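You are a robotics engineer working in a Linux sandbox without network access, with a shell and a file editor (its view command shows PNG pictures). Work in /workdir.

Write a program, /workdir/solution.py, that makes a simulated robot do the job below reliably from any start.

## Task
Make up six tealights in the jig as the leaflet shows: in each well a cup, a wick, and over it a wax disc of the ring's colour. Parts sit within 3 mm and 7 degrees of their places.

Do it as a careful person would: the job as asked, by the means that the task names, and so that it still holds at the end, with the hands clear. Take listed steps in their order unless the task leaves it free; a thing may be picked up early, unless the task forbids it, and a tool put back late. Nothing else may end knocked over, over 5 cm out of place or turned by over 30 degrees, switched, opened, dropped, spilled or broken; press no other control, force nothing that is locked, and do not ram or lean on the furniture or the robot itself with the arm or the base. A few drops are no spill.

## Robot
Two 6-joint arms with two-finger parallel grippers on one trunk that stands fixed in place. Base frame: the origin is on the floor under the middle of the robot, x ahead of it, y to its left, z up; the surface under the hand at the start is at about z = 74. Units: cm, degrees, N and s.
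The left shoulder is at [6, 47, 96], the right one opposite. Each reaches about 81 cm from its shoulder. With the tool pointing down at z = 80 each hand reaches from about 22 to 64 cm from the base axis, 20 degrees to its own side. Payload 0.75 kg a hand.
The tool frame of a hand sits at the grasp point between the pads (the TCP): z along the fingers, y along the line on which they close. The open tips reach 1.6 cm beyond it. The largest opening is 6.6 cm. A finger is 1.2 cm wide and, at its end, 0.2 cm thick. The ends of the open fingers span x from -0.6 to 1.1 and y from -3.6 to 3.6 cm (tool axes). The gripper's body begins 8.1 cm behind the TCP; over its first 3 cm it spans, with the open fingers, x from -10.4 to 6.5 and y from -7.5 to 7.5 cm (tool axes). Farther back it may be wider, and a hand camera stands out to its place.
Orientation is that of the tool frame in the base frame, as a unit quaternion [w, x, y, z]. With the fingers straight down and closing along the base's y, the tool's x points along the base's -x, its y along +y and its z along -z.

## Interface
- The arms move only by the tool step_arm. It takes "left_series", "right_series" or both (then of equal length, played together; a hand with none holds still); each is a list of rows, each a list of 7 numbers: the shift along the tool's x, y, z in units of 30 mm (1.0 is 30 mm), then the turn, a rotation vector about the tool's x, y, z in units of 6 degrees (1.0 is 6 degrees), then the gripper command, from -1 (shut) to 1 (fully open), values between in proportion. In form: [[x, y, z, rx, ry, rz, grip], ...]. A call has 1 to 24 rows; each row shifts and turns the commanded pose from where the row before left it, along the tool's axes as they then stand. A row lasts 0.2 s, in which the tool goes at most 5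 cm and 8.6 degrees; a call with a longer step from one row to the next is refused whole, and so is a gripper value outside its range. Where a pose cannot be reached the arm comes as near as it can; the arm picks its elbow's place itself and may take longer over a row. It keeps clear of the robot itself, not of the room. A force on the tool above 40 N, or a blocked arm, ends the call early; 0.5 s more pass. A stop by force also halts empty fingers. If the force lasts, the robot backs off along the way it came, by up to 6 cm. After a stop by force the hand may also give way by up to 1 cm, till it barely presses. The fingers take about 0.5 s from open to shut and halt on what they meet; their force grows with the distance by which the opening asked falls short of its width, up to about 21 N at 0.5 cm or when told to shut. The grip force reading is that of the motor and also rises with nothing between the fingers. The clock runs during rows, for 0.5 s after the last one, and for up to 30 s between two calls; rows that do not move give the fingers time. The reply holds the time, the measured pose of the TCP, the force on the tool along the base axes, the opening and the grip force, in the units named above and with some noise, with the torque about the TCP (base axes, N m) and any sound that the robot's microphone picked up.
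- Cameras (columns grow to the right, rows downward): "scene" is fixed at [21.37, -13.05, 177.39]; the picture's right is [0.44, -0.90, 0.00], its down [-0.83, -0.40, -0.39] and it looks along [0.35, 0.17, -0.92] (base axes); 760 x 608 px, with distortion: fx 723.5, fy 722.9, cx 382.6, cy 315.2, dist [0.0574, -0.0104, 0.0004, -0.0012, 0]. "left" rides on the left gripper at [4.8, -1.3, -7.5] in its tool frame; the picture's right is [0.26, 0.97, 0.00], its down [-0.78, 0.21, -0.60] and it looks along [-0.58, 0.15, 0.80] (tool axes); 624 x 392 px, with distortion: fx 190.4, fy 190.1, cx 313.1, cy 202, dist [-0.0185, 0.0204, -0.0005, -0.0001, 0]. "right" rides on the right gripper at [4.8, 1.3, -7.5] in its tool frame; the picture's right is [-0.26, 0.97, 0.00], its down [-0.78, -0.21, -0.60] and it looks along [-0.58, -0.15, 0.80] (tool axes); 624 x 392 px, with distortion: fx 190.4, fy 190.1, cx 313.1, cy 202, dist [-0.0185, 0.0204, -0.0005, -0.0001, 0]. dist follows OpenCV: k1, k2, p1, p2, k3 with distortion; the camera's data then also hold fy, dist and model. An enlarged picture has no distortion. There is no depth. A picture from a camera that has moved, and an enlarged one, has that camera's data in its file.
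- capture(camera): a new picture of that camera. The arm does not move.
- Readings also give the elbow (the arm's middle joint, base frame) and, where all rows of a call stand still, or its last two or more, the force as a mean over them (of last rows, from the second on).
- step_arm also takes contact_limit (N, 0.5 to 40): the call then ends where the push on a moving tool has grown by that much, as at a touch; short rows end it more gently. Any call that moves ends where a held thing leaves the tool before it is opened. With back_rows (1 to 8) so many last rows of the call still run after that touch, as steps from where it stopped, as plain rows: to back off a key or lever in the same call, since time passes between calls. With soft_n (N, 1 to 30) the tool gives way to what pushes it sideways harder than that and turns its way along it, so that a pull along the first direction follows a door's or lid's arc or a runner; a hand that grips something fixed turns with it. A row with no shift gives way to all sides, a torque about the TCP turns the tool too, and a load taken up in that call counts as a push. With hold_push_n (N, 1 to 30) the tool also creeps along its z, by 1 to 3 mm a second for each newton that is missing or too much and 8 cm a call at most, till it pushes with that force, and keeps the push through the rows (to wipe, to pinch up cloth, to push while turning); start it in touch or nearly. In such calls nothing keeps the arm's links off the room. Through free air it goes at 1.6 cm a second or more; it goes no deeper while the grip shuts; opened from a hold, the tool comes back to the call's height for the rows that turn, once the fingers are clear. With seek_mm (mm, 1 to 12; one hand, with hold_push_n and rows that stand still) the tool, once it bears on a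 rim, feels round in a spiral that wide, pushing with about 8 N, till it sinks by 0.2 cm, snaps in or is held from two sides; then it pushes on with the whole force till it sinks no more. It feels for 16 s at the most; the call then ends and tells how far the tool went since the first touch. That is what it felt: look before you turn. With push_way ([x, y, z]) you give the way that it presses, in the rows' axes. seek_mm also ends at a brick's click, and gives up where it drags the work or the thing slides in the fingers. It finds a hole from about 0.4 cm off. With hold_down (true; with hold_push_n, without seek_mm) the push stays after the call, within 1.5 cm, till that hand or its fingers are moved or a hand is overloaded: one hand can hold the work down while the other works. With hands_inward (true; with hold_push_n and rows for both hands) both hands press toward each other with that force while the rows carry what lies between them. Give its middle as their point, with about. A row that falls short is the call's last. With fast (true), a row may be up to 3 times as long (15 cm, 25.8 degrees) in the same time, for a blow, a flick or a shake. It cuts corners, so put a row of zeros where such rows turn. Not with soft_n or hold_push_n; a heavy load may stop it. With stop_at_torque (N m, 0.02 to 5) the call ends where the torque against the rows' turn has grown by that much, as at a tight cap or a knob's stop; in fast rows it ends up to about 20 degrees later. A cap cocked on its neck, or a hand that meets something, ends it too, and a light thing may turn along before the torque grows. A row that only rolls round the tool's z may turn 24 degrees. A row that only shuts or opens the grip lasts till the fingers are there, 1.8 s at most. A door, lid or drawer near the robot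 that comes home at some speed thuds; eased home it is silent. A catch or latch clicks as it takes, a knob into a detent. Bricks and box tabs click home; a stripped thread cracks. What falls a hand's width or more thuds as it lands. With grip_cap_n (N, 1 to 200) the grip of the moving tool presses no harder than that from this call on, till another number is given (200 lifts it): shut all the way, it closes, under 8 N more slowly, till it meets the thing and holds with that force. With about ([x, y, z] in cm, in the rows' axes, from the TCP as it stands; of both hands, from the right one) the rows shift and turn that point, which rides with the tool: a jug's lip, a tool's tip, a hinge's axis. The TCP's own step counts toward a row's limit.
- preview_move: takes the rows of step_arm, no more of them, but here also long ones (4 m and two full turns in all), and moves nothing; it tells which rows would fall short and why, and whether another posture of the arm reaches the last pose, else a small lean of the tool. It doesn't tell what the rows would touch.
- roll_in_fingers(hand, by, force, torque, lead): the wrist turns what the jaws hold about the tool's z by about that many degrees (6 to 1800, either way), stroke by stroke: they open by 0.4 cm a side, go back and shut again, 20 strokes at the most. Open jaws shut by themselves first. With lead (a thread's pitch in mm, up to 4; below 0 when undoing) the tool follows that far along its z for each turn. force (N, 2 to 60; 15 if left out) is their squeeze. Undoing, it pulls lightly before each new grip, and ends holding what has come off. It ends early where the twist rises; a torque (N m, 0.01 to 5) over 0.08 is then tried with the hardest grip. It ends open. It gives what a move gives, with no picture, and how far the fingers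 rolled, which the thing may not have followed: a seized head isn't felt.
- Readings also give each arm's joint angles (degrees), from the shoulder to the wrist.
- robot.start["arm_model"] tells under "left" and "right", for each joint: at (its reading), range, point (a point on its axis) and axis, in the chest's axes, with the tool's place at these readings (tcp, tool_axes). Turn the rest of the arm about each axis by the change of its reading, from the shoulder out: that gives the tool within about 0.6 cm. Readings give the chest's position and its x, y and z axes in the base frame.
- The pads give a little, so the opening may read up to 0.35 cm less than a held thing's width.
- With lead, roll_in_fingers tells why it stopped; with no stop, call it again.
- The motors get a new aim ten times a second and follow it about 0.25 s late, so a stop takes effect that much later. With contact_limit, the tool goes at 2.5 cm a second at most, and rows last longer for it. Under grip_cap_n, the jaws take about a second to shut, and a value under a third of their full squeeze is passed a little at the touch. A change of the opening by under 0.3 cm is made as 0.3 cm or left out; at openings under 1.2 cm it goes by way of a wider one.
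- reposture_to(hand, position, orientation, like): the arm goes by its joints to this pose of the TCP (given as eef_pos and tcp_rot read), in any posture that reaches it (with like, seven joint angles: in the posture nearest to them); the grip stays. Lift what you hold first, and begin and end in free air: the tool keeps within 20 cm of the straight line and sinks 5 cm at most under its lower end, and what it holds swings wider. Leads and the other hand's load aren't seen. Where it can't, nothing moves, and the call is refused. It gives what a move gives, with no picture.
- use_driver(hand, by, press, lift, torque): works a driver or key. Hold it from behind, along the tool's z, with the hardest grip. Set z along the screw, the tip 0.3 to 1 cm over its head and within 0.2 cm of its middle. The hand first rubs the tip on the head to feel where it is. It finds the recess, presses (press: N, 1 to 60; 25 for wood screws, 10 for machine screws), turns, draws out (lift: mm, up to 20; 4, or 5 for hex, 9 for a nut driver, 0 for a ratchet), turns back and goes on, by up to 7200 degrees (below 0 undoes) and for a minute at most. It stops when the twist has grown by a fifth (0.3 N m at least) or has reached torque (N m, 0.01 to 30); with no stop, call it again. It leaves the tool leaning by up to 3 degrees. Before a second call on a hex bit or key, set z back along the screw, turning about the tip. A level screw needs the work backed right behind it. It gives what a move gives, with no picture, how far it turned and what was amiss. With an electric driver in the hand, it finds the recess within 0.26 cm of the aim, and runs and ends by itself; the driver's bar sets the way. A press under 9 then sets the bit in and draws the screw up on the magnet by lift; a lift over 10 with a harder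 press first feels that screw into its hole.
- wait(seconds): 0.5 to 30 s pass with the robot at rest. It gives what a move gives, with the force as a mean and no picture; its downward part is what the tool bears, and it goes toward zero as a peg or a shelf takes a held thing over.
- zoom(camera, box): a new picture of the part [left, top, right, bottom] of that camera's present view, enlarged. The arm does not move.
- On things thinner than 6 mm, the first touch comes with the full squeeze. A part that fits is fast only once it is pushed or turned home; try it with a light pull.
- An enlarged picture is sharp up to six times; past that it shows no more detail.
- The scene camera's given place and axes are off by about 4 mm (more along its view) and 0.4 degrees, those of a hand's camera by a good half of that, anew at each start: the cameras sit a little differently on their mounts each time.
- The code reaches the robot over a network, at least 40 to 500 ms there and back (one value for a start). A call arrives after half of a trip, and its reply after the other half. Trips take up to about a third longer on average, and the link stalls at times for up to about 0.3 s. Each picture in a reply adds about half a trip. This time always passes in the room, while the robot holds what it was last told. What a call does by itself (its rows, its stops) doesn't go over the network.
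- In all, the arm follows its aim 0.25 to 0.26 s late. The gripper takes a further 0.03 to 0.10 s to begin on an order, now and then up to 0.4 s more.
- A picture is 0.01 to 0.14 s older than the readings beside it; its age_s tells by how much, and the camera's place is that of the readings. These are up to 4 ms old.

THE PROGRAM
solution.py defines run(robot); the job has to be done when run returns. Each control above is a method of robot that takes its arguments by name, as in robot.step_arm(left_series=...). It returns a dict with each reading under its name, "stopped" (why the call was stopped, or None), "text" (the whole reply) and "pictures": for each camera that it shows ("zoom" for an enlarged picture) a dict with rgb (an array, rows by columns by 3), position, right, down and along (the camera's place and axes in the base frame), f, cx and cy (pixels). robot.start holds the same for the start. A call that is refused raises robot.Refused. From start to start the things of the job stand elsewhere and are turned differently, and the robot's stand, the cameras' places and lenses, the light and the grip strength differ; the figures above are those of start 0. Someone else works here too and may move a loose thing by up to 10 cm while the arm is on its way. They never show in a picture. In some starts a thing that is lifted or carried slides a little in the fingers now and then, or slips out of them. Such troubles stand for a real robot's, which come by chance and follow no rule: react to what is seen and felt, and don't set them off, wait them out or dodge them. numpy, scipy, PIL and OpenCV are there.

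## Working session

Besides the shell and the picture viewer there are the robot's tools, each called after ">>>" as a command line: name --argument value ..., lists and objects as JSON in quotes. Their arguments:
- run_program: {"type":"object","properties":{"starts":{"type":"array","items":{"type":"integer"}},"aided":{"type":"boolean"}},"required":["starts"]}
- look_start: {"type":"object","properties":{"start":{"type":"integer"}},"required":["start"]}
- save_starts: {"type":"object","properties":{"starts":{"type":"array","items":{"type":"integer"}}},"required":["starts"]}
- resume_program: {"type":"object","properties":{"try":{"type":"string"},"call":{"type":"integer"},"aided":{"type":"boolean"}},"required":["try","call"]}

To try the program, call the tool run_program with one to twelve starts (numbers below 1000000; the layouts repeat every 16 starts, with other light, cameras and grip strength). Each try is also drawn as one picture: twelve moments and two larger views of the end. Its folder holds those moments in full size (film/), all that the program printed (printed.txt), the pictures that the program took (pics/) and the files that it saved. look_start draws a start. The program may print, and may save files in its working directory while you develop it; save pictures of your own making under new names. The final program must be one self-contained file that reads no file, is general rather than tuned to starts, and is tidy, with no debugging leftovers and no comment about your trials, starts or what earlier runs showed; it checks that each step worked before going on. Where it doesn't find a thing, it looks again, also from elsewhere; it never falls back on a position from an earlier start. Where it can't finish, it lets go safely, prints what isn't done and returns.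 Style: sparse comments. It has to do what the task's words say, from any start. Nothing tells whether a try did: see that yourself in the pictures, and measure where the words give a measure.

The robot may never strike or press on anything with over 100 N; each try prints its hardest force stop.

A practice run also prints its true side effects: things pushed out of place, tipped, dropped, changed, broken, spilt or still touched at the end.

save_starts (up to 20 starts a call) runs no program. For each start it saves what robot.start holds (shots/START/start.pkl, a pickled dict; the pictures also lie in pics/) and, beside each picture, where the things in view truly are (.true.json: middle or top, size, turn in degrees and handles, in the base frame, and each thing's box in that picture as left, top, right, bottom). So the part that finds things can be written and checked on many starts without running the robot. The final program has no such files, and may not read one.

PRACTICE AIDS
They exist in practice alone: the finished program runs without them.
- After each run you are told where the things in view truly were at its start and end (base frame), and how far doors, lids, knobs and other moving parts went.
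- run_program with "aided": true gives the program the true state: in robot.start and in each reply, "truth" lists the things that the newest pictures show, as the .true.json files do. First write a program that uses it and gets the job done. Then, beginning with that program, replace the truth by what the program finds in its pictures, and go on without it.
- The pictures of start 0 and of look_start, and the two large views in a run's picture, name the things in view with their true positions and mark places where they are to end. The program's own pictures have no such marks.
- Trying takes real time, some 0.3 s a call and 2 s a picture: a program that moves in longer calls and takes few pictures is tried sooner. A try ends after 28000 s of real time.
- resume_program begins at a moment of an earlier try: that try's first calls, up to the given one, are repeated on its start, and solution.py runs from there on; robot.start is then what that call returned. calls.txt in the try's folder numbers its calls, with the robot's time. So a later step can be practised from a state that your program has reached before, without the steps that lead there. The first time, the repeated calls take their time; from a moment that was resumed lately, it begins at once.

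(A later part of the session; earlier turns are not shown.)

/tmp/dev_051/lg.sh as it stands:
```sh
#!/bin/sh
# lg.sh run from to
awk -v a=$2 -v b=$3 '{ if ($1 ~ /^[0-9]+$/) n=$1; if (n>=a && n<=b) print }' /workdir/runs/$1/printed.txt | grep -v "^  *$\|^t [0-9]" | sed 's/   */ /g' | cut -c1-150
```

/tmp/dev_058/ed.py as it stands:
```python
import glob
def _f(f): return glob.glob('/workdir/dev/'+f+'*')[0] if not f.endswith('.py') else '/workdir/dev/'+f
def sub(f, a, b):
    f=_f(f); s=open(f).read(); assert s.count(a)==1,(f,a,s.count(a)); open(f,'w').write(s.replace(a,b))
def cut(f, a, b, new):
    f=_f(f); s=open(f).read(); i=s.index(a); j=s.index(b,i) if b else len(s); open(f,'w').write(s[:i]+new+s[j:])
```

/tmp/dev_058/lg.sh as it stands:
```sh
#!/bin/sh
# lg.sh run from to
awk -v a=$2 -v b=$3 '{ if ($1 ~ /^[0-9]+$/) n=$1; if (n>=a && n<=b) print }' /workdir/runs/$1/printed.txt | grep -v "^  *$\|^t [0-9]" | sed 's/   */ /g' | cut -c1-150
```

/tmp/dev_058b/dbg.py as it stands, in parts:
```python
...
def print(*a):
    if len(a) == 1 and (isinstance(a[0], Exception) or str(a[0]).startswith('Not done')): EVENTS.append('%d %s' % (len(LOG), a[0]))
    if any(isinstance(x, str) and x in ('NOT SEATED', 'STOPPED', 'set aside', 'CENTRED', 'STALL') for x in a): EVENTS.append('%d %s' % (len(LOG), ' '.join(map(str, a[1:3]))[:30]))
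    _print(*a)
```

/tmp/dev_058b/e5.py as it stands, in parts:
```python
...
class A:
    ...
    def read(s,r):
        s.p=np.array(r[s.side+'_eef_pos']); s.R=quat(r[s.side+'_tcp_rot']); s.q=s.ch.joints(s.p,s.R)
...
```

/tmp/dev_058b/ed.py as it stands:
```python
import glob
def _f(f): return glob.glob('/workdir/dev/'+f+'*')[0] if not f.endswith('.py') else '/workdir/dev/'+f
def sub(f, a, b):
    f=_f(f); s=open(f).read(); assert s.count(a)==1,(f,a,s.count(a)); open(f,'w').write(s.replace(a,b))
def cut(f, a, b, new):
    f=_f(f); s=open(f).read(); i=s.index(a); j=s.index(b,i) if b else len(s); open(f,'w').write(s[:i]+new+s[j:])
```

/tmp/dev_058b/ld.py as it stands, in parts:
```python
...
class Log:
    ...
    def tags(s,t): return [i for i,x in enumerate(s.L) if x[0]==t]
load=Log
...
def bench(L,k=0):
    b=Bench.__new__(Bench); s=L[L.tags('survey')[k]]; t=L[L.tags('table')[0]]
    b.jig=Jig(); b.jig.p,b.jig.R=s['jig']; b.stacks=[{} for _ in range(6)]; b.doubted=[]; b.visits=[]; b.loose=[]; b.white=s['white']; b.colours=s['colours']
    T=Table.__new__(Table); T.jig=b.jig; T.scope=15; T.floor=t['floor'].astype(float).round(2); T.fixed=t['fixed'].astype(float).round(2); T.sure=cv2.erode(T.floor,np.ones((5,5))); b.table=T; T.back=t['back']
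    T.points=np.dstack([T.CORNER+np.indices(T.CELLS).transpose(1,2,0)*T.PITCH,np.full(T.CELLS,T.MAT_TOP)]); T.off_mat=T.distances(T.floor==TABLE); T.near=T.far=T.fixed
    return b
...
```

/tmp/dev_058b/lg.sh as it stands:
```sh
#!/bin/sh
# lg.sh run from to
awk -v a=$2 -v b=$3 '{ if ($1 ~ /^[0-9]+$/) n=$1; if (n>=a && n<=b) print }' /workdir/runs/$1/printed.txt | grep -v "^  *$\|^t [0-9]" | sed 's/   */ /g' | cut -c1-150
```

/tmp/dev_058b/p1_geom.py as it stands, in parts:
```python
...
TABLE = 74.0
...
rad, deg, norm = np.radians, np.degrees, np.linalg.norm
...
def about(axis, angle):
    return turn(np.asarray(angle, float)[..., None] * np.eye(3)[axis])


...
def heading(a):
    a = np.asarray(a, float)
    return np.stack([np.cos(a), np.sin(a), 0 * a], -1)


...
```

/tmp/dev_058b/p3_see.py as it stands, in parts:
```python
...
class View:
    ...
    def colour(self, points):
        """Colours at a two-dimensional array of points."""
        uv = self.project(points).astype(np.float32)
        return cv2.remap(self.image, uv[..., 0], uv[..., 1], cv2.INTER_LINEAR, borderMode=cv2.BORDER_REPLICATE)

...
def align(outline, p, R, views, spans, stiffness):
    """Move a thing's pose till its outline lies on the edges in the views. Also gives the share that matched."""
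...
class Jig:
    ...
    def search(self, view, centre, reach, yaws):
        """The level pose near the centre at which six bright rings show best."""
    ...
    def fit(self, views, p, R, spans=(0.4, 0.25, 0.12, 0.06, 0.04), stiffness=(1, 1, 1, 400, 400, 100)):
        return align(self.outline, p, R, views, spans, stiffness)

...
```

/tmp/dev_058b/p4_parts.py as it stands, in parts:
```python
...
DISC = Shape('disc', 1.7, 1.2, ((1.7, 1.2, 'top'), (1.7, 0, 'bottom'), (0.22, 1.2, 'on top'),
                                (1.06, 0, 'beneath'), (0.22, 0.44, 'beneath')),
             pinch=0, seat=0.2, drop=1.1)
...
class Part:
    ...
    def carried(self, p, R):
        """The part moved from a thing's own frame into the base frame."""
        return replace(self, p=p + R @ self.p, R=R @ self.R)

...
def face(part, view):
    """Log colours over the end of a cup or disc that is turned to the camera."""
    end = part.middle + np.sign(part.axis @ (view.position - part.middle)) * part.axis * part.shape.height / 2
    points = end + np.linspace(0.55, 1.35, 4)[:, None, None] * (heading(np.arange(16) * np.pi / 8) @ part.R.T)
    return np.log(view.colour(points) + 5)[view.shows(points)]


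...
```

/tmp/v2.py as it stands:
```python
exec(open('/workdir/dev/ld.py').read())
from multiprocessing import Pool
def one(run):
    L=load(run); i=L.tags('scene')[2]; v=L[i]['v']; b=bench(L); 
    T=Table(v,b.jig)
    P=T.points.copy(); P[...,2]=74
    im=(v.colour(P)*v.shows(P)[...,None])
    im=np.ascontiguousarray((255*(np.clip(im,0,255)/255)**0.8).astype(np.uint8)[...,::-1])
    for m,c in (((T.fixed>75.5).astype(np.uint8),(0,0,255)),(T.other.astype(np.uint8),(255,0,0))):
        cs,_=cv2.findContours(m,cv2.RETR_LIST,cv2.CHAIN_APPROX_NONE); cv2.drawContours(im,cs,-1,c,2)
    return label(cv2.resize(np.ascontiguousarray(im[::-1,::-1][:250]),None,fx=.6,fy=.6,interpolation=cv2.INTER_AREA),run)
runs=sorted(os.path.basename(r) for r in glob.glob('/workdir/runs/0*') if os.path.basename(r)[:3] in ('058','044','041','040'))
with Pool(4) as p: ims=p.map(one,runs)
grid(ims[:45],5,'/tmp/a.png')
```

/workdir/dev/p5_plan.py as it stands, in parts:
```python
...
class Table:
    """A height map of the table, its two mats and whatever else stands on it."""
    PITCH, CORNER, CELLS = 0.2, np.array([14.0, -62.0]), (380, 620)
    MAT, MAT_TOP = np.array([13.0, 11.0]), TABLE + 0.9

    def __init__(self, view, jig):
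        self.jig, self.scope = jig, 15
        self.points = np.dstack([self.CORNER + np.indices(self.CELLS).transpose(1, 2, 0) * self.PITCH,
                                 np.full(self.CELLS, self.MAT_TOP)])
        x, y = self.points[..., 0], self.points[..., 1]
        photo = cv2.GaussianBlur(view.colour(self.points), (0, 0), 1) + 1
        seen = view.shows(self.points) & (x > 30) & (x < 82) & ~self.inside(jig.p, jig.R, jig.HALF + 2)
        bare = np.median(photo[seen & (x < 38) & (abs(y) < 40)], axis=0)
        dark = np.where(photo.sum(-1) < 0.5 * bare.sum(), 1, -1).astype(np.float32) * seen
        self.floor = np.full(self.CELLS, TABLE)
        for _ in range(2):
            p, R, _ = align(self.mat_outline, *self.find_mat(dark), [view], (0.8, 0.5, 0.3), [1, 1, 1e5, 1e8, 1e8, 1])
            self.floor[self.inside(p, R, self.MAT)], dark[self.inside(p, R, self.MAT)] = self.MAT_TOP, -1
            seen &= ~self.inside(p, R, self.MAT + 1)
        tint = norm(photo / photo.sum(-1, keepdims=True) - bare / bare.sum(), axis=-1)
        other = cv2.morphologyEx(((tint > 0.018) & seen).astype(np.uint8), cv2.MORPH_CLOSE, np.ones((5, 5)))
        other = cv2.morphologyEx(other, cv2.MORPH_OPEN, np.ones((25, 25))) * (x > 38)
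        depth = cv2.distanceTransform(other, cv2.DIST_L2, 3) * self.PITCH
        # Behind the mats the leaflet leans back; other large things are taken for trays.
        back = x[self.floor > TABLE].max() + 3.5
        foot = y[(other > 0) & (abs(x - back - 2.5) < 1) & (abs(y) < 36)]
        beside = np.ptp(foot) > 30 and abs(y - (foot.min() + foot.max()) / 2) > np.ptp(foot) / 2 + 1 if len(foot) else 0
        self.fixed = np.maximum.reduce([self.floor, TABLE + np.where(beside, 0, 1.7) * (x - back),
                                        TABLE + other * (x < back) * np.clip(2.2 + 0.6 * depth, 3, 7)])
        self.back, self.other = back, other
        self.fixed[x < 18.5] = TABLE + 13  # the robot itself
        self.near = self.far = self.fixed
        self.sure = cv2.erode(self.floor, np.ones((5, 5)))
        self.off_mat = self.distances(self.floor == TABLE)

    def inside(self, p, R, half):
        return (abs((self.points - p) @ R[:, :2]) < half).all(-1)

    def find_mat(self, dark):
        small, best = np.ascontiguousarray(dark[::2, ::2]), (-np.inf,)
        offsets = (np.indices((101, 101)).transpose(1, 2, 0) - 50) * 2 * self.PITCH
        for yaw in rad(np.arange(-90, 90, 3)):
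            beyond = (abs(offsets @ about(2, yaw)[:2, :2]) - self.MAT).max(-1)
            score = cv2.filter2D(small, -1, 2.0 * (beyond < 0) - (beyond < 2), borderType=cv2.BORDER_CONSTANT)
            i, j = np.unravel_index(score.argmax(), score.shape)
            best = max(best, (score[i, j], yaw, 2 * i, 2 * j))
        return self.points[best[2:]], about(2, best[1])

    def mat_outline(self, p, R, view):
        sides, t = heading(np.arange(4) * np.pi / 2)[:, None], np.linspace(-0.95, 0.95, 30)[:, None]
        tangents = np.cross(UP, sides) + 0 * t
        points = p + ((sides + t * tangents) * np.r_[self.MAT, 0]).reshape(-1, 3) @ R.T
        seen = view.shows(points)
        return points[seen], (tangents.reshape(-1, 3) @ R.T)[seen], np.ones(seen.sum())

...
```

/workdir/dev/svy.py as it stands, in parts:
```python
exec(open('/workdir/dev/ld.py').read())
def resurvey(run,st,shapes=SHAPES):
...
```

View /tmp/a.png

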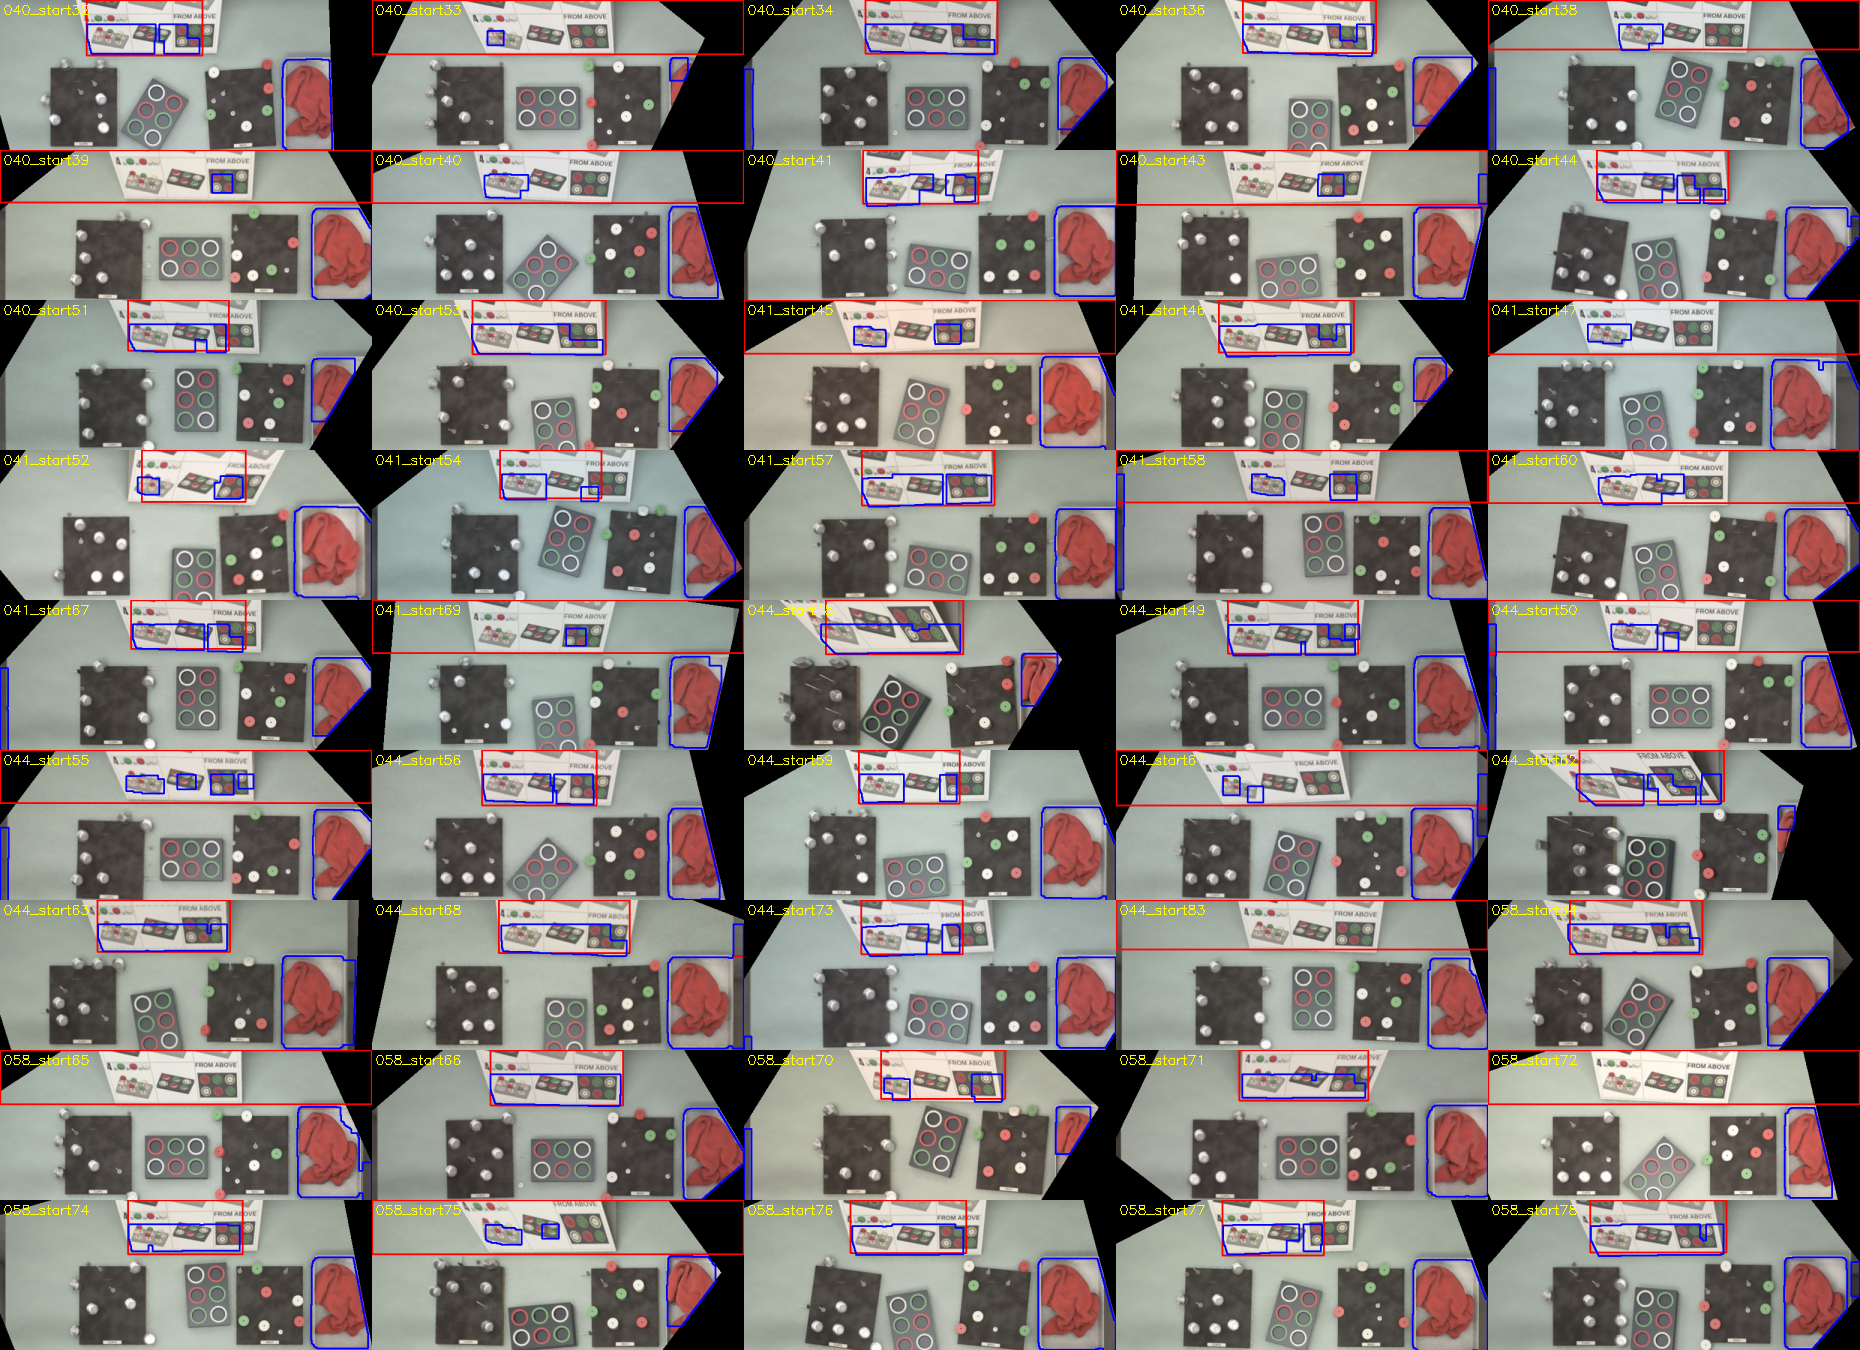

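```bash
cd /workdir && cp /tmp/dev_058b/p5_plan.py dev/p5_plan.py && python3 - <<'E'
exec(open('dev/ed.py').read())
cut('p5_plan',"        dark = np.where(photo.sum","        self.fixed[x < 18.5]",'''        dark = np.where(photo.sum(-1) < 0.5 * bare.sum(), 1, -1).astype(np.float32) * seen
        self.floor = np.full(self.CELLS, TABLE)
        for _ in range(2):
            guess = self.find(dark, self.mat_pattern, 90)
            p, R, _ = align(self.mat_outline, *guess, [view], (0.8, 0.5, 0.3), [1, 1, 1e5, 1e8, 1e8, 1])
            self.floor[self.inside(p, R, self.MAT)], dark[self.inside(p, R, self.MAT)] = self.MAT_TOP, -1
            seen &= ~self.inside(p, R, self.MAT + 1)
        back = x[self.floor > TABLE].max()
        pale = np.clip(np.log(photo[..., 0] / np.median(photo[seen & (x > back), 0])), 0, 0.3) * seen * (x > back - 2)
        p, R = self.find(pale.astype(np.float32), self.leaflet_pattern, 12)
        behind, along = np.moveaxis((self.points - p) @ R[:, :2], -1, 0)
        leaflet = 1.7 * (behind + 1.2) * (abs(along) < self.LEAFLET + 1)
        # Other large things are taken for trays.
        tint = norm(photo / photo.sum(-1, keepdims=True) - bare / bare.sum(), axis=-1)
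        other = cv2.morphologyEx(((tint > 0.018) & seen).astype(np.uint8), cv2.MORPH_CLOSE, np.ones((5, 5)))
        other = cv2.morphologyEx(other, cv2.MORPH_OPEN, np.ones((25, 25))) * (x > 38) * (leaflet <= 0)
        depth = cv2.distanceTransform(other.astype(np.uint8), cv2.DIST_L2, 3) * self.PITCH
        self.fixed = np.maximum(self.floor, TABLE + np.maximum(leaflet, other * np.clip(2.2 + 0.6 * depth, 3, 7)))
        self.back, self.other, self.foot = back, other, (p, R)
''')
cut('p5_plan',"    def find_mat","    def mat_outline",'''    def find(self, image, pattern, most):
        """Where a pattern, turned by at most so many degrees, fits an image of the table best."""
        small, best = np.ascontiguousarray(image[::2, ::2]), (-np.inf,)
        offsets = (np.indices((131, 131)).transpose(1, 2, 0) - 65) * 2 * self.PITCH
        for yaw in rad(np.arange(-most, most, 1.5)):
            score = cv2.filter2D(small, -1, pattern(offsets @ about(2, yaw)[:2, :2]), borderType=cv2.BORDER_CONSTANT)
            i, j = np.unravel_index(score.argmax(), score.shape)
            best = max(best, (score[i, j], yaw, 2 * i, 2 * j))
        return self.points[best[2:]], about(2, best[1])

    def mat_pattern(self, offsets):
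        beyond = (abs(offsets) - self.MAT).max(-1)
        return 2.0 * (beyond < 0) - (beyond < 2)

    def leaflet_pattern(self, offsets):
        """The pale margin at the foot of the leaflet, which leans back behind the mats."""
        behind, along = offsets[..., 0], abs(offsets[..., 1]) - self.LEAFLET
        return np.sign(behind + 0.01) * (abs(behind) < 1.3) * (2.0 * (along < 0) - (along < 4))

''')
sub('p5_plan',"    MAT, MAT_TOP = np.array([13.0, 11.0]), TABLE + 0.9","    MAT, LEAFLET, MAT_TOP = np.array([13.0, 11.0]), 21.0, TABLE + 0.9")
E
sed -i 's/P\[...,2\]=74$/P[...,2]=74.9/' /tmp/v2.py; sed -i 's/(T.fixed>75.5)/(T.fixed>76.1)/; s/    return label/    print(run,T.foot[0],round(deg(np.arctan2(T.foot[1][1,0],T.foot[1][0,0])),1),round(T.foot[0][0]-T.back,1))\n    return label/' /tmp/v2.py; time python3 /tmp/v2.py | sort | awk '{printf "%s | ", $0} NR%3==0{print ""}'
```

```text
040_start32 [72.  10.8 74.9] 0.0 5.0 | 040_start33 [71.6  2.4 74.9] 0.0 4.2 | 040_start34 [72.  -0.8 74.9] 0.0 4.4 | 
040_start36 [71.6 -2.4 74.9] -1.5 3.8 | 040_start38 [72.4 -3.2 74.9] 0.0 3.4 | 040_start39 [73.2 -0.8 74.9] 0.0 5.2 | 
040_start40 [72.8  3.2 74.9] -3.0 5.0 | 040_start41 [71.6  0.4 74.9] 3.0 4.0 | 040_start43 [72.4  1.6 74.9] 0.0 5.2 | 
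041_start52 [72.  -2.  74.9] 0.0 3.8 | 041_start54 [72.8 -3.2 74.9] 0.0 3.4 | 041_start57 [71.6  0.4 74.9] 0.0 4.6 | 
041_start58 [72.8 -3.2 74.9] 0.0 4.8 | 041_start60 [71.6  3.2 74.9] 0.0 3.8 | 041_start67 [72.8 -4.  74.9] 0.0 3.6 | 
041_start69 [72.4  6.  74.9] 0.0 4.6 | 044_start48 [72.4 11.6 74.9] 0.0 5.0 | 044_start49 [71.6  2.4 74.9] 0.0 4.0 | 
044_start50 [72.8 -0.8 74.9] 0.0 4.6 | 044_start55 [73.2 -1.6 74.9] 0.0 5.4 | 044_start56 [72.   3.6 74.9] -3.0 5.0 | 
044_start63 [72.8  7.2 74.9] 0.0 4.6 | 044_start68 [71.6 -2.4 74.9] -1.5 3.8 | 044_start73 [71.6 -0.4 74.9] 3.0 4.2 | 
044_start83 [72.8 -4.  74.9] 0.0 3.8 | 058_start64 [72.  12.  74.9] 0.0 4.6 | 058_start65 [71.6  2.4 74.9] 0.0 4.2 | 
058_start72 [72.4  3.2 74.9] -3.0 5.0 | 058_start74 [72.8 -2.8 74.9] 0.0 5.4 | 058_start75 [72.4  1.6 74.9] 0.0 5.0 | 
058_start76 [71.6  4.  74.9] 0.0 3.8 | 058_start77 [72.4  4.4 74.9] 0.0 5.4 | 058_start78 [71.6  4.8 74.9] 0.0 3.6 | 
058_start79 [72.4  7.2 74.9] 0.0 4.6 | 
real	0m27.819s
user	0m51.787s
sys	0m1.265s
```

View /tmp/a.png

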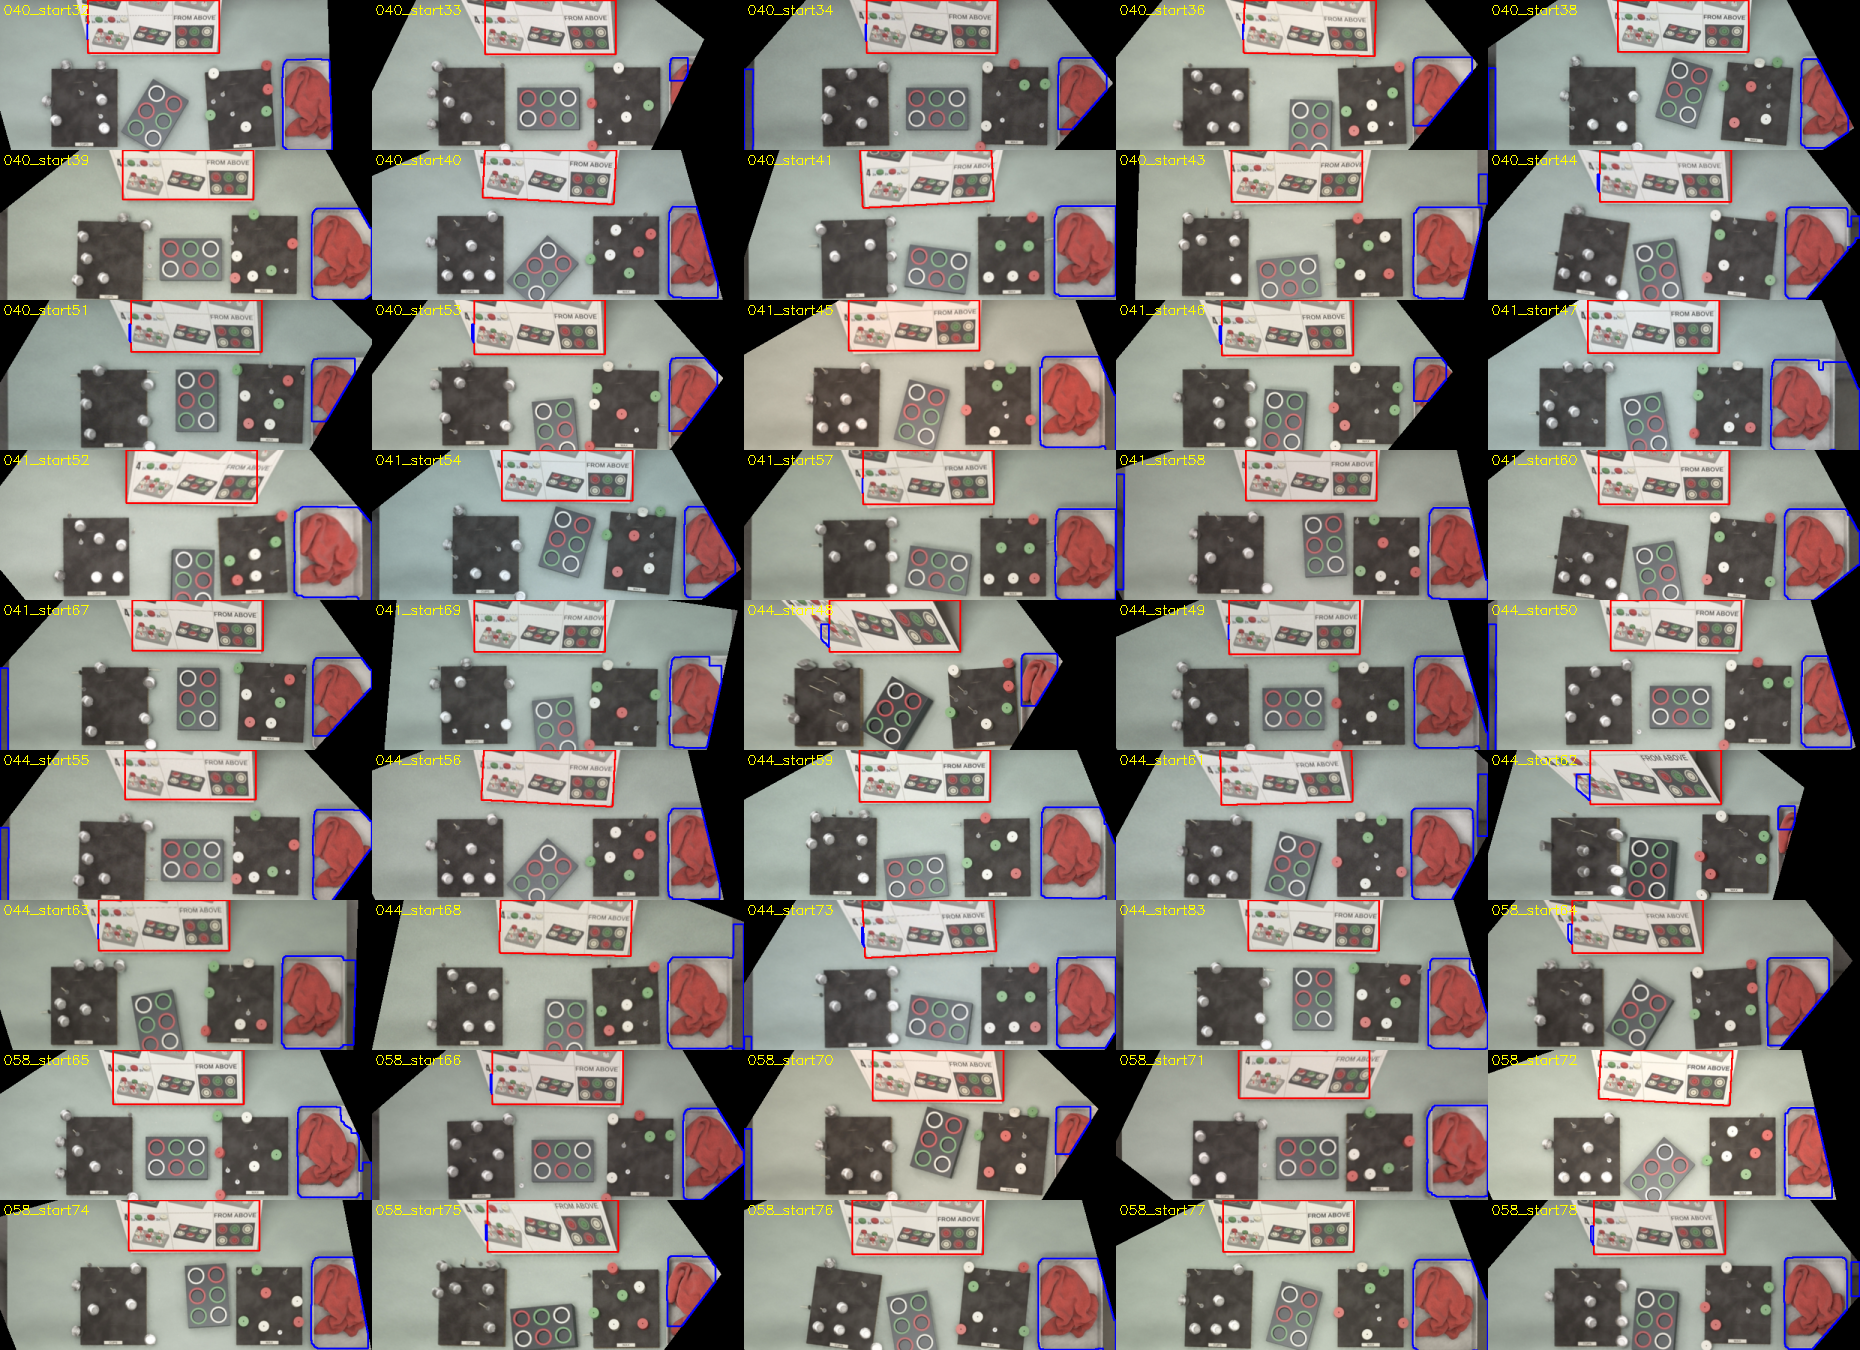

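```bash
cd /workdir && cat dev/e21.py; sh dev/lg.sh 058_start77 300 345; head -3 runs/058_start77/calls.txt; tail -2 runs/058_start77/calls.txt
```

```text
ARM_MODEL={'left': {'at': [29.66, 7.66, 0.0, 92.62, -0.08, 80.49, 29.58], 'range': [[-175.0, 175.0], [-104.0, 70.0], [0.0, 0.0], [2.0, 178.0], [-175.0, 175.0], [-105.0, 126.0], [-175.0, 175.0]], 'point': [[6.0, 47.0, -4.8], [6.0, 47.0, 0.0], [6.0, 47.0, 0.0], [14.6, 42.1, 28.94], [31.7, 32.36, 25.37], [40.26, 27.5, 23.59], [40.14, 27.58, 13.11]], 'axis': [[0.0, 0.0, -1.0], [0.4948, 0.869, 0.0], [0.0, 0.0, 0.0], [0.4948, 0.869, 0.0], [-0.8551, 0.4869, 0.1784], [0.495, 0.8689, 0.0013], [0.011, -0.0078, 0.9999]], 'slides': [False, False, False, False, False, False, False], 'tcp': [40.04, 27.65, 3.61], 'tool_axes': [[-0.9999, 0.0007, 0.0102], [0.0007, 1.0, 0.0078], [-0.0102, 0.0078, -0.9999]]}, 'right': {'at': [61.95, 27.1, 0.0, 51.93, 0.01, 101.74, 61.88], 'range': [[-175.0, 175.0], [-104.0, 70.0], [0.0, 0.0], [2.0, 178.0], [-175.0, 175.0], [-105.0, 126.0], [-175.0, 175.0]], 'point': [[6.0, -47.0, -4.81], [6.0, -47.0, 0.0], [6.0, -47.0, 0.0], [14.92, -30.26, 23.99], [24.15, -12.93, 27.8], [28.77, -4.27, 29.7], [28.7, -4.39, 19.23]], 'axis': [[0.0, 0.0, 1.0], [-0.8825, 0.4702, 0.0], [0.0, 0.0, 0.0], [-0.8825, 0.4702, 0.0], [0.4616, 0.8664, 0.1902], [-0.8826, 0.4702, 0.0002], [-0.0065, -0.0118, -0.9999]], 'slides': [False, False, False, False, False, False, False], 'tcp': [28.65, -4.5, 9.73], 'tool_axes': [[-1.0, -0.0005, 0.0057], [-0.0006, 0.9999, -0.0118], [-0.0057, -0.0118, -0.9999]]}}
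class Again:
    def __init__(s,robot):
        s.r=robot; st=dict(robot.wait(seconds=0.5)); st['pictures']={c:robot.capture(camera=c)['pictures'][c] for c in ('scene','left','right')}
        st.setdefault('arm_model',ARM_MODEL); st.setdefault('chest position',[0,0,96]); s.start=st
    def __getattr__(s,n): return getattr(s.r,n)
def restock(job,counts):
    """counts: how many parts are in each well"""
    job.begin(); job.loose=[]
    for w,n in enumerate(counts):
        for shape in SHAPES[:n]: job.stacks[w][shape]=replace(job.seat(shape,w).relative(job.jig.p,job.jig.R),in_cup=shape is not CUP,score=0.6,colour=job.colours[w] if shape is DISC else '')
def run(robot):
  try:
    job=Job(Again(robot)); trace(); QUIET.append(1)
    restock(job,[2]*6)
    arm=job.arms[1]; job.calibrate(arm,10)
    print(' '*1900)
    for xy in ([30.5,0.3],[36.3,-7.1]):
        w=int(norm(job.jig.wells[:,:2]-xy,axis=1).argmin())
        job.beware()
        part=replace(job.seat(DISC,w),colour=job.colours[w])
        try:
            r=job.examine(arm,part,*job.lookout(arm,part.middle,6)); print('well',w,job.jig.wells[w],r)
        except job.troubles as e: print('well',w,job.jig.wells[w],e)
    job.use(None)
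    keep('end',v=job.scene.look(job.jig.bounds(1)))
  finally: dump()
 300 1289 held [ 0.56 -0.02 2.29] beta 22 d [ 0.01 -0. 0. ] 0.1 deg s0.72 w 3.35
 302 1289 jig d [-0.03 -0.04 0. ] -0.05 deg q0.88
 302 1289 SEATED 1 <wick [28.93 4.34 75.67] t0@73 s0.49> off [-0.04 -0.04 0.01]
 303 1293 settle [ 0.2 0.4 -0.2] (0.05, 0.12, 16) [1.8, 4.2, -2.2]
 303 1295 settle [0.1 0.1 0.6] (0.3, 0.5, 3) [0.0, -1.3, 3.2]
 303 1306 settle [-0. -0.1 -0.1] (0.05, 0.12, 16) [1.4, 1.9, -2.3]
 303 1307 DIP 1 [-0.3 0.2 0. ] depth 0.38 [-4.3, -5.8, 3.1]
 305 1314 SEATED 1 <disc [28.95 4.48 75.71] t0@43 s0.71> off [-0.03 0.1 -0.05]
 308 1323 ident <cdisc [ 66.96 -20.17 74.89] t32@1 s0.70> hover -0.01
 309 1323 grasp right tilt 31 beta 60 [ 0.52 -0. 1.55] q [ 22. 17. -39. 10. 39. -3.] room [0.02]
 309 1331 settle [ 0.4 -0.4 0.4] (0.1, 0.06, 6) [-10.3, -4.7, 2.3]
 311 1340 held [0.97 0. 1.67] beta 66 d [0.4 0. 0.09] 6.1 deg s0.23 w 0.00
the disc is not in the fingers as it was
 332 1350 survey [34.51 -0.42 76.2 ] -14.62 [0, 0, 1] [0, 0, 1]
 335 1398 ident <cdisc [ 71.32 -26.9 74.07] t0@125 s0.84> hover 0.07
no room to grip the disc
 338 1410 survey [34.51 -0.42 76.2 ] -14.62 [0, 0, 1] [0, 0, 1]
 341 1420 ident <cdisc [ 71.27 -26.91 74.09] t0@-175 s0.85> hover 0.09
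no room to grip the disc
 344 1432 survey [34.51 -0.42 76.2 ] -14.62 [0, 0, 1] [0, 0, 1]
1 0.8 s reposture_to
2 4.7 s step_arm
3 5.6 s reposture_to
1092 1882.7 s zoom
1093 1882.9 s zoom
```

```bash
cd /workdir && cat > /tmp/v3.py <<'E'
exec(open('/workdir/dev/ld.py').read())
runs=sorted(os.path.basename(r) for r in glob.glob('/workdir/runs/0*') if os.path.basename(r)[:3] in ('058','044','041','040'))
for run in runs:
    L=load(run); b=bench(L); 
    if not L.tags('end'): continue
    v=L[L.tags('end')[0]]['v']
    c=v.position+v.axes[:,2]*(Jig.TOP-v.position[2])/v.axes[2,2]
    p,R,_=b.jig.search(v,c,6,b.jig.yaw+rad(np.arange(-20,21,1.5))); p,R,q=b.jig.fit([v],p,R)
    out=[]
    for w,col in zip(Jig.WELLS,b.colours):
        d=Part(DISC,w+[0,0,DISC.seat-Jig.DEPTH],np.eye(3)).carried(p,R)
        f=face(d,v); ring=np.log(v.colour((p+R@w+2.45*heading(np.arange(24)*np.pi/12))[None])+5)[0]
        out.append((col[0],np.median(-np.diff(f)[:,0])-b.white,np.median(-np.diff(ring)[:,0])-b.white,np.subtract(*np.percentile(f[:,1],(88,12))),np.exp(np.median(f[:,1]))))
    print(run,' '.join('%s %5.2f/%5.2f s%.2f|'%o[:4] for o in sorted(out)),int(max(o[4] for o in out)))
E
python3 /tmp/v3.py
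```

```text
040_start32 c  0.00/ 0.00 s0.02| c  0.00/ 0.00 s0.01| g -0.24/-0.31 s0.03| g -0.24/-0.31 s0.03| r  0.60/ 0.73 s0.04| r  0.61/ 0.75 s0.05| 248
numpy/_core/fromnumeric.py:3860: RuntimeWarning: Mean of empty slice.
  return _methods._mean(a, axis=axis, dtype=dtype,
numpy/_core/_methods.py:144: RuntimeWarning: invalid value encountered in divide
  ret = ret.dtype.type(ret / rcount)
Traceback (most recent call last):
  File "/tmp/v3.py", line 13, in <module>
    out.append((col[0],np.median(-np.diff(f)[:,0])-b.white,np.median(-np.diff(ring)[:,0])-b.white,np.subtract(*np.percentile(f[:,1],(88,12))),np.exp(np.median(f[:,1]))))
                                                                                                               ~~~~~~~~~~~~~^^^^^^^^^^^^^^^^
IndexError: index -1 is out of bounds for axis 0 with size 0
```

```bash
cd /workdir && python3 - <<'E'
s=open('/tmp/v3.py').read()
s=s.replace("c=v.position+v.axes[:,2]*(Jig.TOP-v.position[2])/v.axes[2,2]","ray=v.axes@np.r_[(np.array(v.image.shape[1::-1])/2-v.centre)/v.f,1]; c=v.position+ray*(Jig.TOP-v.position[2])/ray[2]")
s=s.replace("p,R,_=b.jig.search(v,c,6,","p,R,_=b.jig.search(v,c,8,")
open('/tmp/v3.py','w').write(s)
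E
python3 /tmp/v3.py 2>&1 | tail -50
```

```text
040_start32 c  0.00/ 0.00 s0.02| c  0.00/ 0.00 s0.01| g -0.24/-0.31 s0.03| g -0.24/-0.31 s0.03| r  0.60/ 0.73 s0.04| r  0.61/ 0.75 s0.05| 248
040_start33 c -0.00/ 0.01 s0.02| c -0.00/ 0.01 s0.02| g -0.28/-0.34 s0.04| g -0.23/-0.31 s0.03| r  0.58/ 0.73 s0.04| r  0.68/ 0.83 s0.05| 245
040_start34 c -0.00/-0.00 s0.03| c  0.01/-0.00 s0.03| g -0.30/-0.35 s0.05| g -0.25/-0.32 s0.03| r  0.59/ 0.74 s0.04| r  0.68/ 0.82 s0.06| 219
040_start36 c -0.00/ 0.00 s0.02| c -0.00/ 0.00 s0.02| g -0.25/-0.31 s0.03| g -0.23/-0.30 s0.04| r  0.50/ 0.69 s0.03| r  0.52/ 0.69 s0.04| 251
040_start38 c -0.00/ 0.00 s0.02| c  0.00/-0.00 s0.03| g -0.28/-0.33 s0.04| g -0.27/-0.33 s0.04| r  0.66/ 0.78 s0.05| r  0.69/ 0.82 s0.05| 240
040_start39 c  0.00/ 0.01 s0.02| c  0.00/ 0.01 s0.02| g -0.26/-0.32 s0.03| g -0.23/-0.29 s0.03| r  0.56/ 0.70 s0.04| r  0.65/ 0.79 s0.05| 249
040_start40 c  0.00/ 0.01 s0.02| c  0.00/ 0.01 s0.02| g -0.24/-0.30 s0.03| g -0.21/-0.30 s0.02| r  0.58/ 0.73 s0.05| r  0.58/ 0.73 s0.04| 243
040_start41 c -0.00/ 0.00 s0.02| c -0.00/-0.00 s0.01| g -0.27/-0.33 s0.03| g -0.24/-0.32 s0.03| r  0.55/ 0.70 s0.03| r  0.62/ 0.76 s0.04| 245
040_start43 c -0.00/ 0.00 s0.03| c -0.00/ 0.00 s0.02| g -0.21/-0.29 s0.03| g -0.19/-0.28 s0.03| r  0.45/ 0.64 s0.03| r  0.52/ 0.68 s0.03| 243
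040_start44 c -0.00/ 0.00 s0.02| c  0.00/ 0.00 s0.02| g -0.27/-0.34 s0.03| g -0.27/-0.32 s0.03| r  0.55/ 0.73 s0.05| r  0.58/ 0.73 s0.04| 241
040_start51 c  0.00/ 0.00 s0.02| c  0.00/ 0.00 s0.02| g -0.27/-0.34 s0.04| g -0.27/-0.34 s0.03| r  0.65/ 0.79 s0.06| r  0.68/ 0.81 s0.05| 230
040_start53 c  0.00/ 0.00 s0.02| c  0.00/-0.00 s0.02| g -0.26/-0.33 s0.03| g -0.24/-0.31 s0.03| r  0.49/ 0.66 s0.03| r  0.54/ 0.69 s0.04| 247
041_start45 c -0.01/ 0.04 s0.01| c -0.00/ 0.04 s0.02| g -0.18/-0.26 s0.03| g -0.18/-0.26 s0.02| r  0.63/ 0.77 s0.05| r  0.66/ 0.79 s0.04| 246
041_start46 c  0.00/ 0.01 s0.02| c  0.00/ 0.01 s0.02| g -0.27/-0.33 s0.03| g -0.26/-0.32 s0.03| r  0.55/ 0.71 s0.04| r  0.58/ 0.72 s0.05| 242
041_start47 c -0.00/ 0.00 s0.02| c -0.00/ 0.01 s0.02| g -0.27/-0.34 s0.04| g -0.25/-0.31 s0.03| r  0.50/ 0.67 s0.04| r  0.56/ 0.70 s0.04| 249
041_start52 c -0.02/ 0.01 s0.21| c  0.01/ 0.01 s0.30| g -0.02/-0.30 s0.19| g  0.01/-0.34 s0.28| r -0.02/ 0.68 s0.14| r -0.00/ 0.76 s0.22| 257
041_start54 c  0.00/ 0.00 s0.02| c  0.00/ 0.00 s0.02| g -0.28/-0.33 s0.04| g -0.25/-0.33 s0.03| r  0.65/ 0.79 s0.06| r  0.69/ 0.82 s0.04| 235
041_start57 c  0.00/ 0.00 s0.02| c  0.00/ 0.00 s0.02| g -0.26/-0.31 s0.03| g -0.21/-0.29 s0.03| r  0.53/ 0.70 s0.04| r  0.63/ 0.78 s0.04| 234
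041_start58 c -0.00/ 0.00 s0.02| c -0.00/ 0.00 s0.02| g -0.27/-0.32 s0.04| g -0.22/-0.30 s0.03| r  0.63/ 0.77 s0.05| r  0.70/ 0.84 s0.04| 217
041_start60 c  0.00/ 0.00 s0.02| c  0.00/ 0.01 s0.02| g -0.25/-0.32 s0.04| g -0.23/-0.29 s0.03| r  0.49/ 0.67 s0.05| r  0.54/ 0.69 s0.04| 248
041_start67 c -0.00/ 0.01 s0.02| c  0.00/ 0.00 s0.02| g -0.27/-0.33 s0.04| g -0.26/-0.32 s0.04| r  0.67/ 0.81 s0.05| r  0.71/ 0.84 s0.04| 233
041_start69 c  0.00/-0.00 s0.02| c  0.00/ 0.00 s0.02| g -0.24/-0.31 s0.03| g -0.20/-0.29 s0.03| r  0.45/ 0.64 s0.03| r  0.50/ 0.68 s0.04| 234
044_start48 c -0.00/ 0.00 s0.02| c  0.00/ 0.00 s0.02| g -0.33/-0.37 s0.04| g -0.31/-0.37 s0.04| r  0.76/ 0.93 s0.03| r  0.77/ 0.95 s0.03| 238
044_start49 c -0.00/-0.00 s0.03| c -0.00/ 0.00 s0.03| g -0.30/-0.35 s0.04| g -0.25/-0.32 s0.04| r  0.59/ 0.74 s0.05| r  0.68/ 0.82 s0.06| 220
044_start50 c  0.00/ 0.01 s0.02| c  0.00/ 0.01 s0.02| g -0.28/-0.33 s0.03| g -0.24/-0.30 s0.03| r  0.58/ 0.71 s0.05| r  0.66/ 0.80 s0.05| 246
044_start55 c -0.00/ 0.01 s0.02| c  0.00/ 0.01 s0.02| g -0.25/-0.32 s0.04| g -0.22/-0.28 s0.03| r  0.58/ 0.73 s0.05| r  0.67/ 0.83 s0.05| 237
044_start56 c -0.00/ 0.00 s0.02| c -0.00/ 0.01 s0.02| g -0.23/-0.30 s0.04| g -0.21/-0.30 s0.03| r  0.56/ 0.71 s0.05| r  0.56/ 0.71 s0.05| 234
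044_start59 c -0.00/ 0.01 s0.01| c  0.01/ 0.01 s0.02| g -0.23/-0.31 s0.03| g -0.20/-0.29 s0.03| r  0.48/ 0.66 s0.04| r  0.58/ 0.73 s0.04| 257
044_start61 c  0.00/ 0.01 s0.03| c  0.00/ 0.01 s0.02| g -0.26/-0.32 s0.03| g -0.25/-0.32 s0.03| r  0.65/ 0.81 s0.04| r  0.66/ 0.81 s0.05| 237
044_start62 c -0.00/ 0.00 s0.03| c  0.00/ 0.00 s0.02| g -0.35/-0.37 s0.04| g -0.33/-0.38 s0.04| r  0.75/ 0.91 s0.04| r  0.76/ 0.92 s0.04| 232
044_start63 c  0.00/ 0.00 s0.02| c  0.00/ 0.00 s0.02| g -0.30/-0.35 s0.04| g -0.27/-0.33 s0.03| r  0.57/ 0.72 s0.05| r  0.63/ 0.76 s0.04| 225
044_start68 c -0.00/ 0.01 s0.03| c  0.00/ 0.01 s0.02| g -0.27/-0.33 s0.04| g -0.25/-0.30 s0.03| r -0.04/ 0.71 s0.04| r  0.76/ 0.71 s0.05| 234
044_start73 c  0.00/ 0.01 s0.02| c  0.00/ 0.01 s0.01| g -0.25/-0.32 s0.03| g -0.20/-0.30 s0.02| r  0.50/ 0.68 s0.04| r  0.61/ 0.77 s0.04| 243
044_start83 c  0.00/ 0.01 s0.02| c  0.00/ 0.01 s0.02| g -0.24/-0.31 s0.04| g -0.22/-0.29 s0.03| r  0.62/ 0.76 s0.04| r  0.68/ 0.81 s0.05| 236
058_start64 c -0.00/ 0.00 s0.02| c -0.00/ 0.00 s0.02| g -0.29/-0.33 s0.03| g -0.27/-0.32 s0.03| r  0.66/ 0.81 s0.04| r  0.68/ 0.84 s0.04| 227
058_start65 c -0.00/ 0.00 s0.02| c  0.00/ 0.01 s0.02| g -0.28/-0.34 s0.03| g -0.24/-0.31 s0.03| r  0.61/ 0.75 s0.04| r  0.69/ 0.83 s0.05| 253
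058_start66 c  0.00/ 0.00 s0.02| c  0.00/ 0.01 s0.02| g -0.28/-0.33 s0.03| g -0.25/-0.30 s0.03| r  0.57/ 0.72 s0.04| r  0.66/ 0.81 s0.04| 223
058_start70 c -0.00/ 0.01 s0.03| c -0.00/ 0.01 s0.02| g -0.28/-0.34 s0.04| g -0.28/-0.34 s0.03| r  0.71/ 0.87 s0.05| r  0.72/ 0.87 s0.04| 244
058_start71 c  0.00/ 0.00 s0.02| c  0.00/ 0.00 s0.02| g -0.28/-0.35 s0.04| g -0.28/-0.34 s0.04| r  0.62/ 0.77 s0.05| r  0.66/ 0.81 s0.06| 226
058_start72 c -0.00/-0.00 s0.00| c -0.00/-0.00 s0.00| g -0.15/-0.23 s0.02| g -0.13/-0.22 s0.02| r  0.50/ 0.67 s0.04| r  0.52/ 0.69 s0.05| 260
058_start74 c -0.00/ 0.01 s0.01| c -0.00/ 0.00 s0.02| g -0.25/-0.32 s0.03| g -0.22/-0.30 s0.03| r  0.61/ 0.75 s0.05| r  0.68/ 0.82 s0.05| 241
058_start75 c -0.00/ 0.01 s0.02| c  0.00/ 0.01 s0.03| g -0.29/-0.35 s0.04| g -0.28/-0.34 s0.04| r  0.70/ 0.84 s0.05| r  0.75/ 0.89 s0.05| 242
058_start76 c -0.00/ 0.01 s0.02| c -0.00/ 0.01 s0.02| g -0.25/-0.32 s0.04| g -0.23/-0.30 s0.03| r  0.49/ 0.67 s0.05| r  0.54/ 0.71 s0.03| 240
058_start77 c -0.00/ 0.01 s0.44| c  0.00/ 0.00 s0.02| g -0.22/-0.29 s0.03| g -0.22/-0.29 s0.03| r  0.57/ 0.72 s0.04| r  0.61/ 0.74 s0.04| 248
058_start78 c -0.00/ 0.01 s0.02| c -0.00/ 0.00 s0.02| g -0.30/-0.36 s0.05| g -0.30/-0.35 s0.04| r  0.62/ 0.77 s0.04| r  0.65/ 0.79 s0.03| 232
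058_start79 c -0.01/ 0.01 s0.02| c -0.01/ 0.01 s0.02| g -0.24/-0.30 s0.03| g -0.20/-0.28 s0.03| r  0.47/ 0.65 s0.04| r  0.53/ 0.69 s0.03| 253
```

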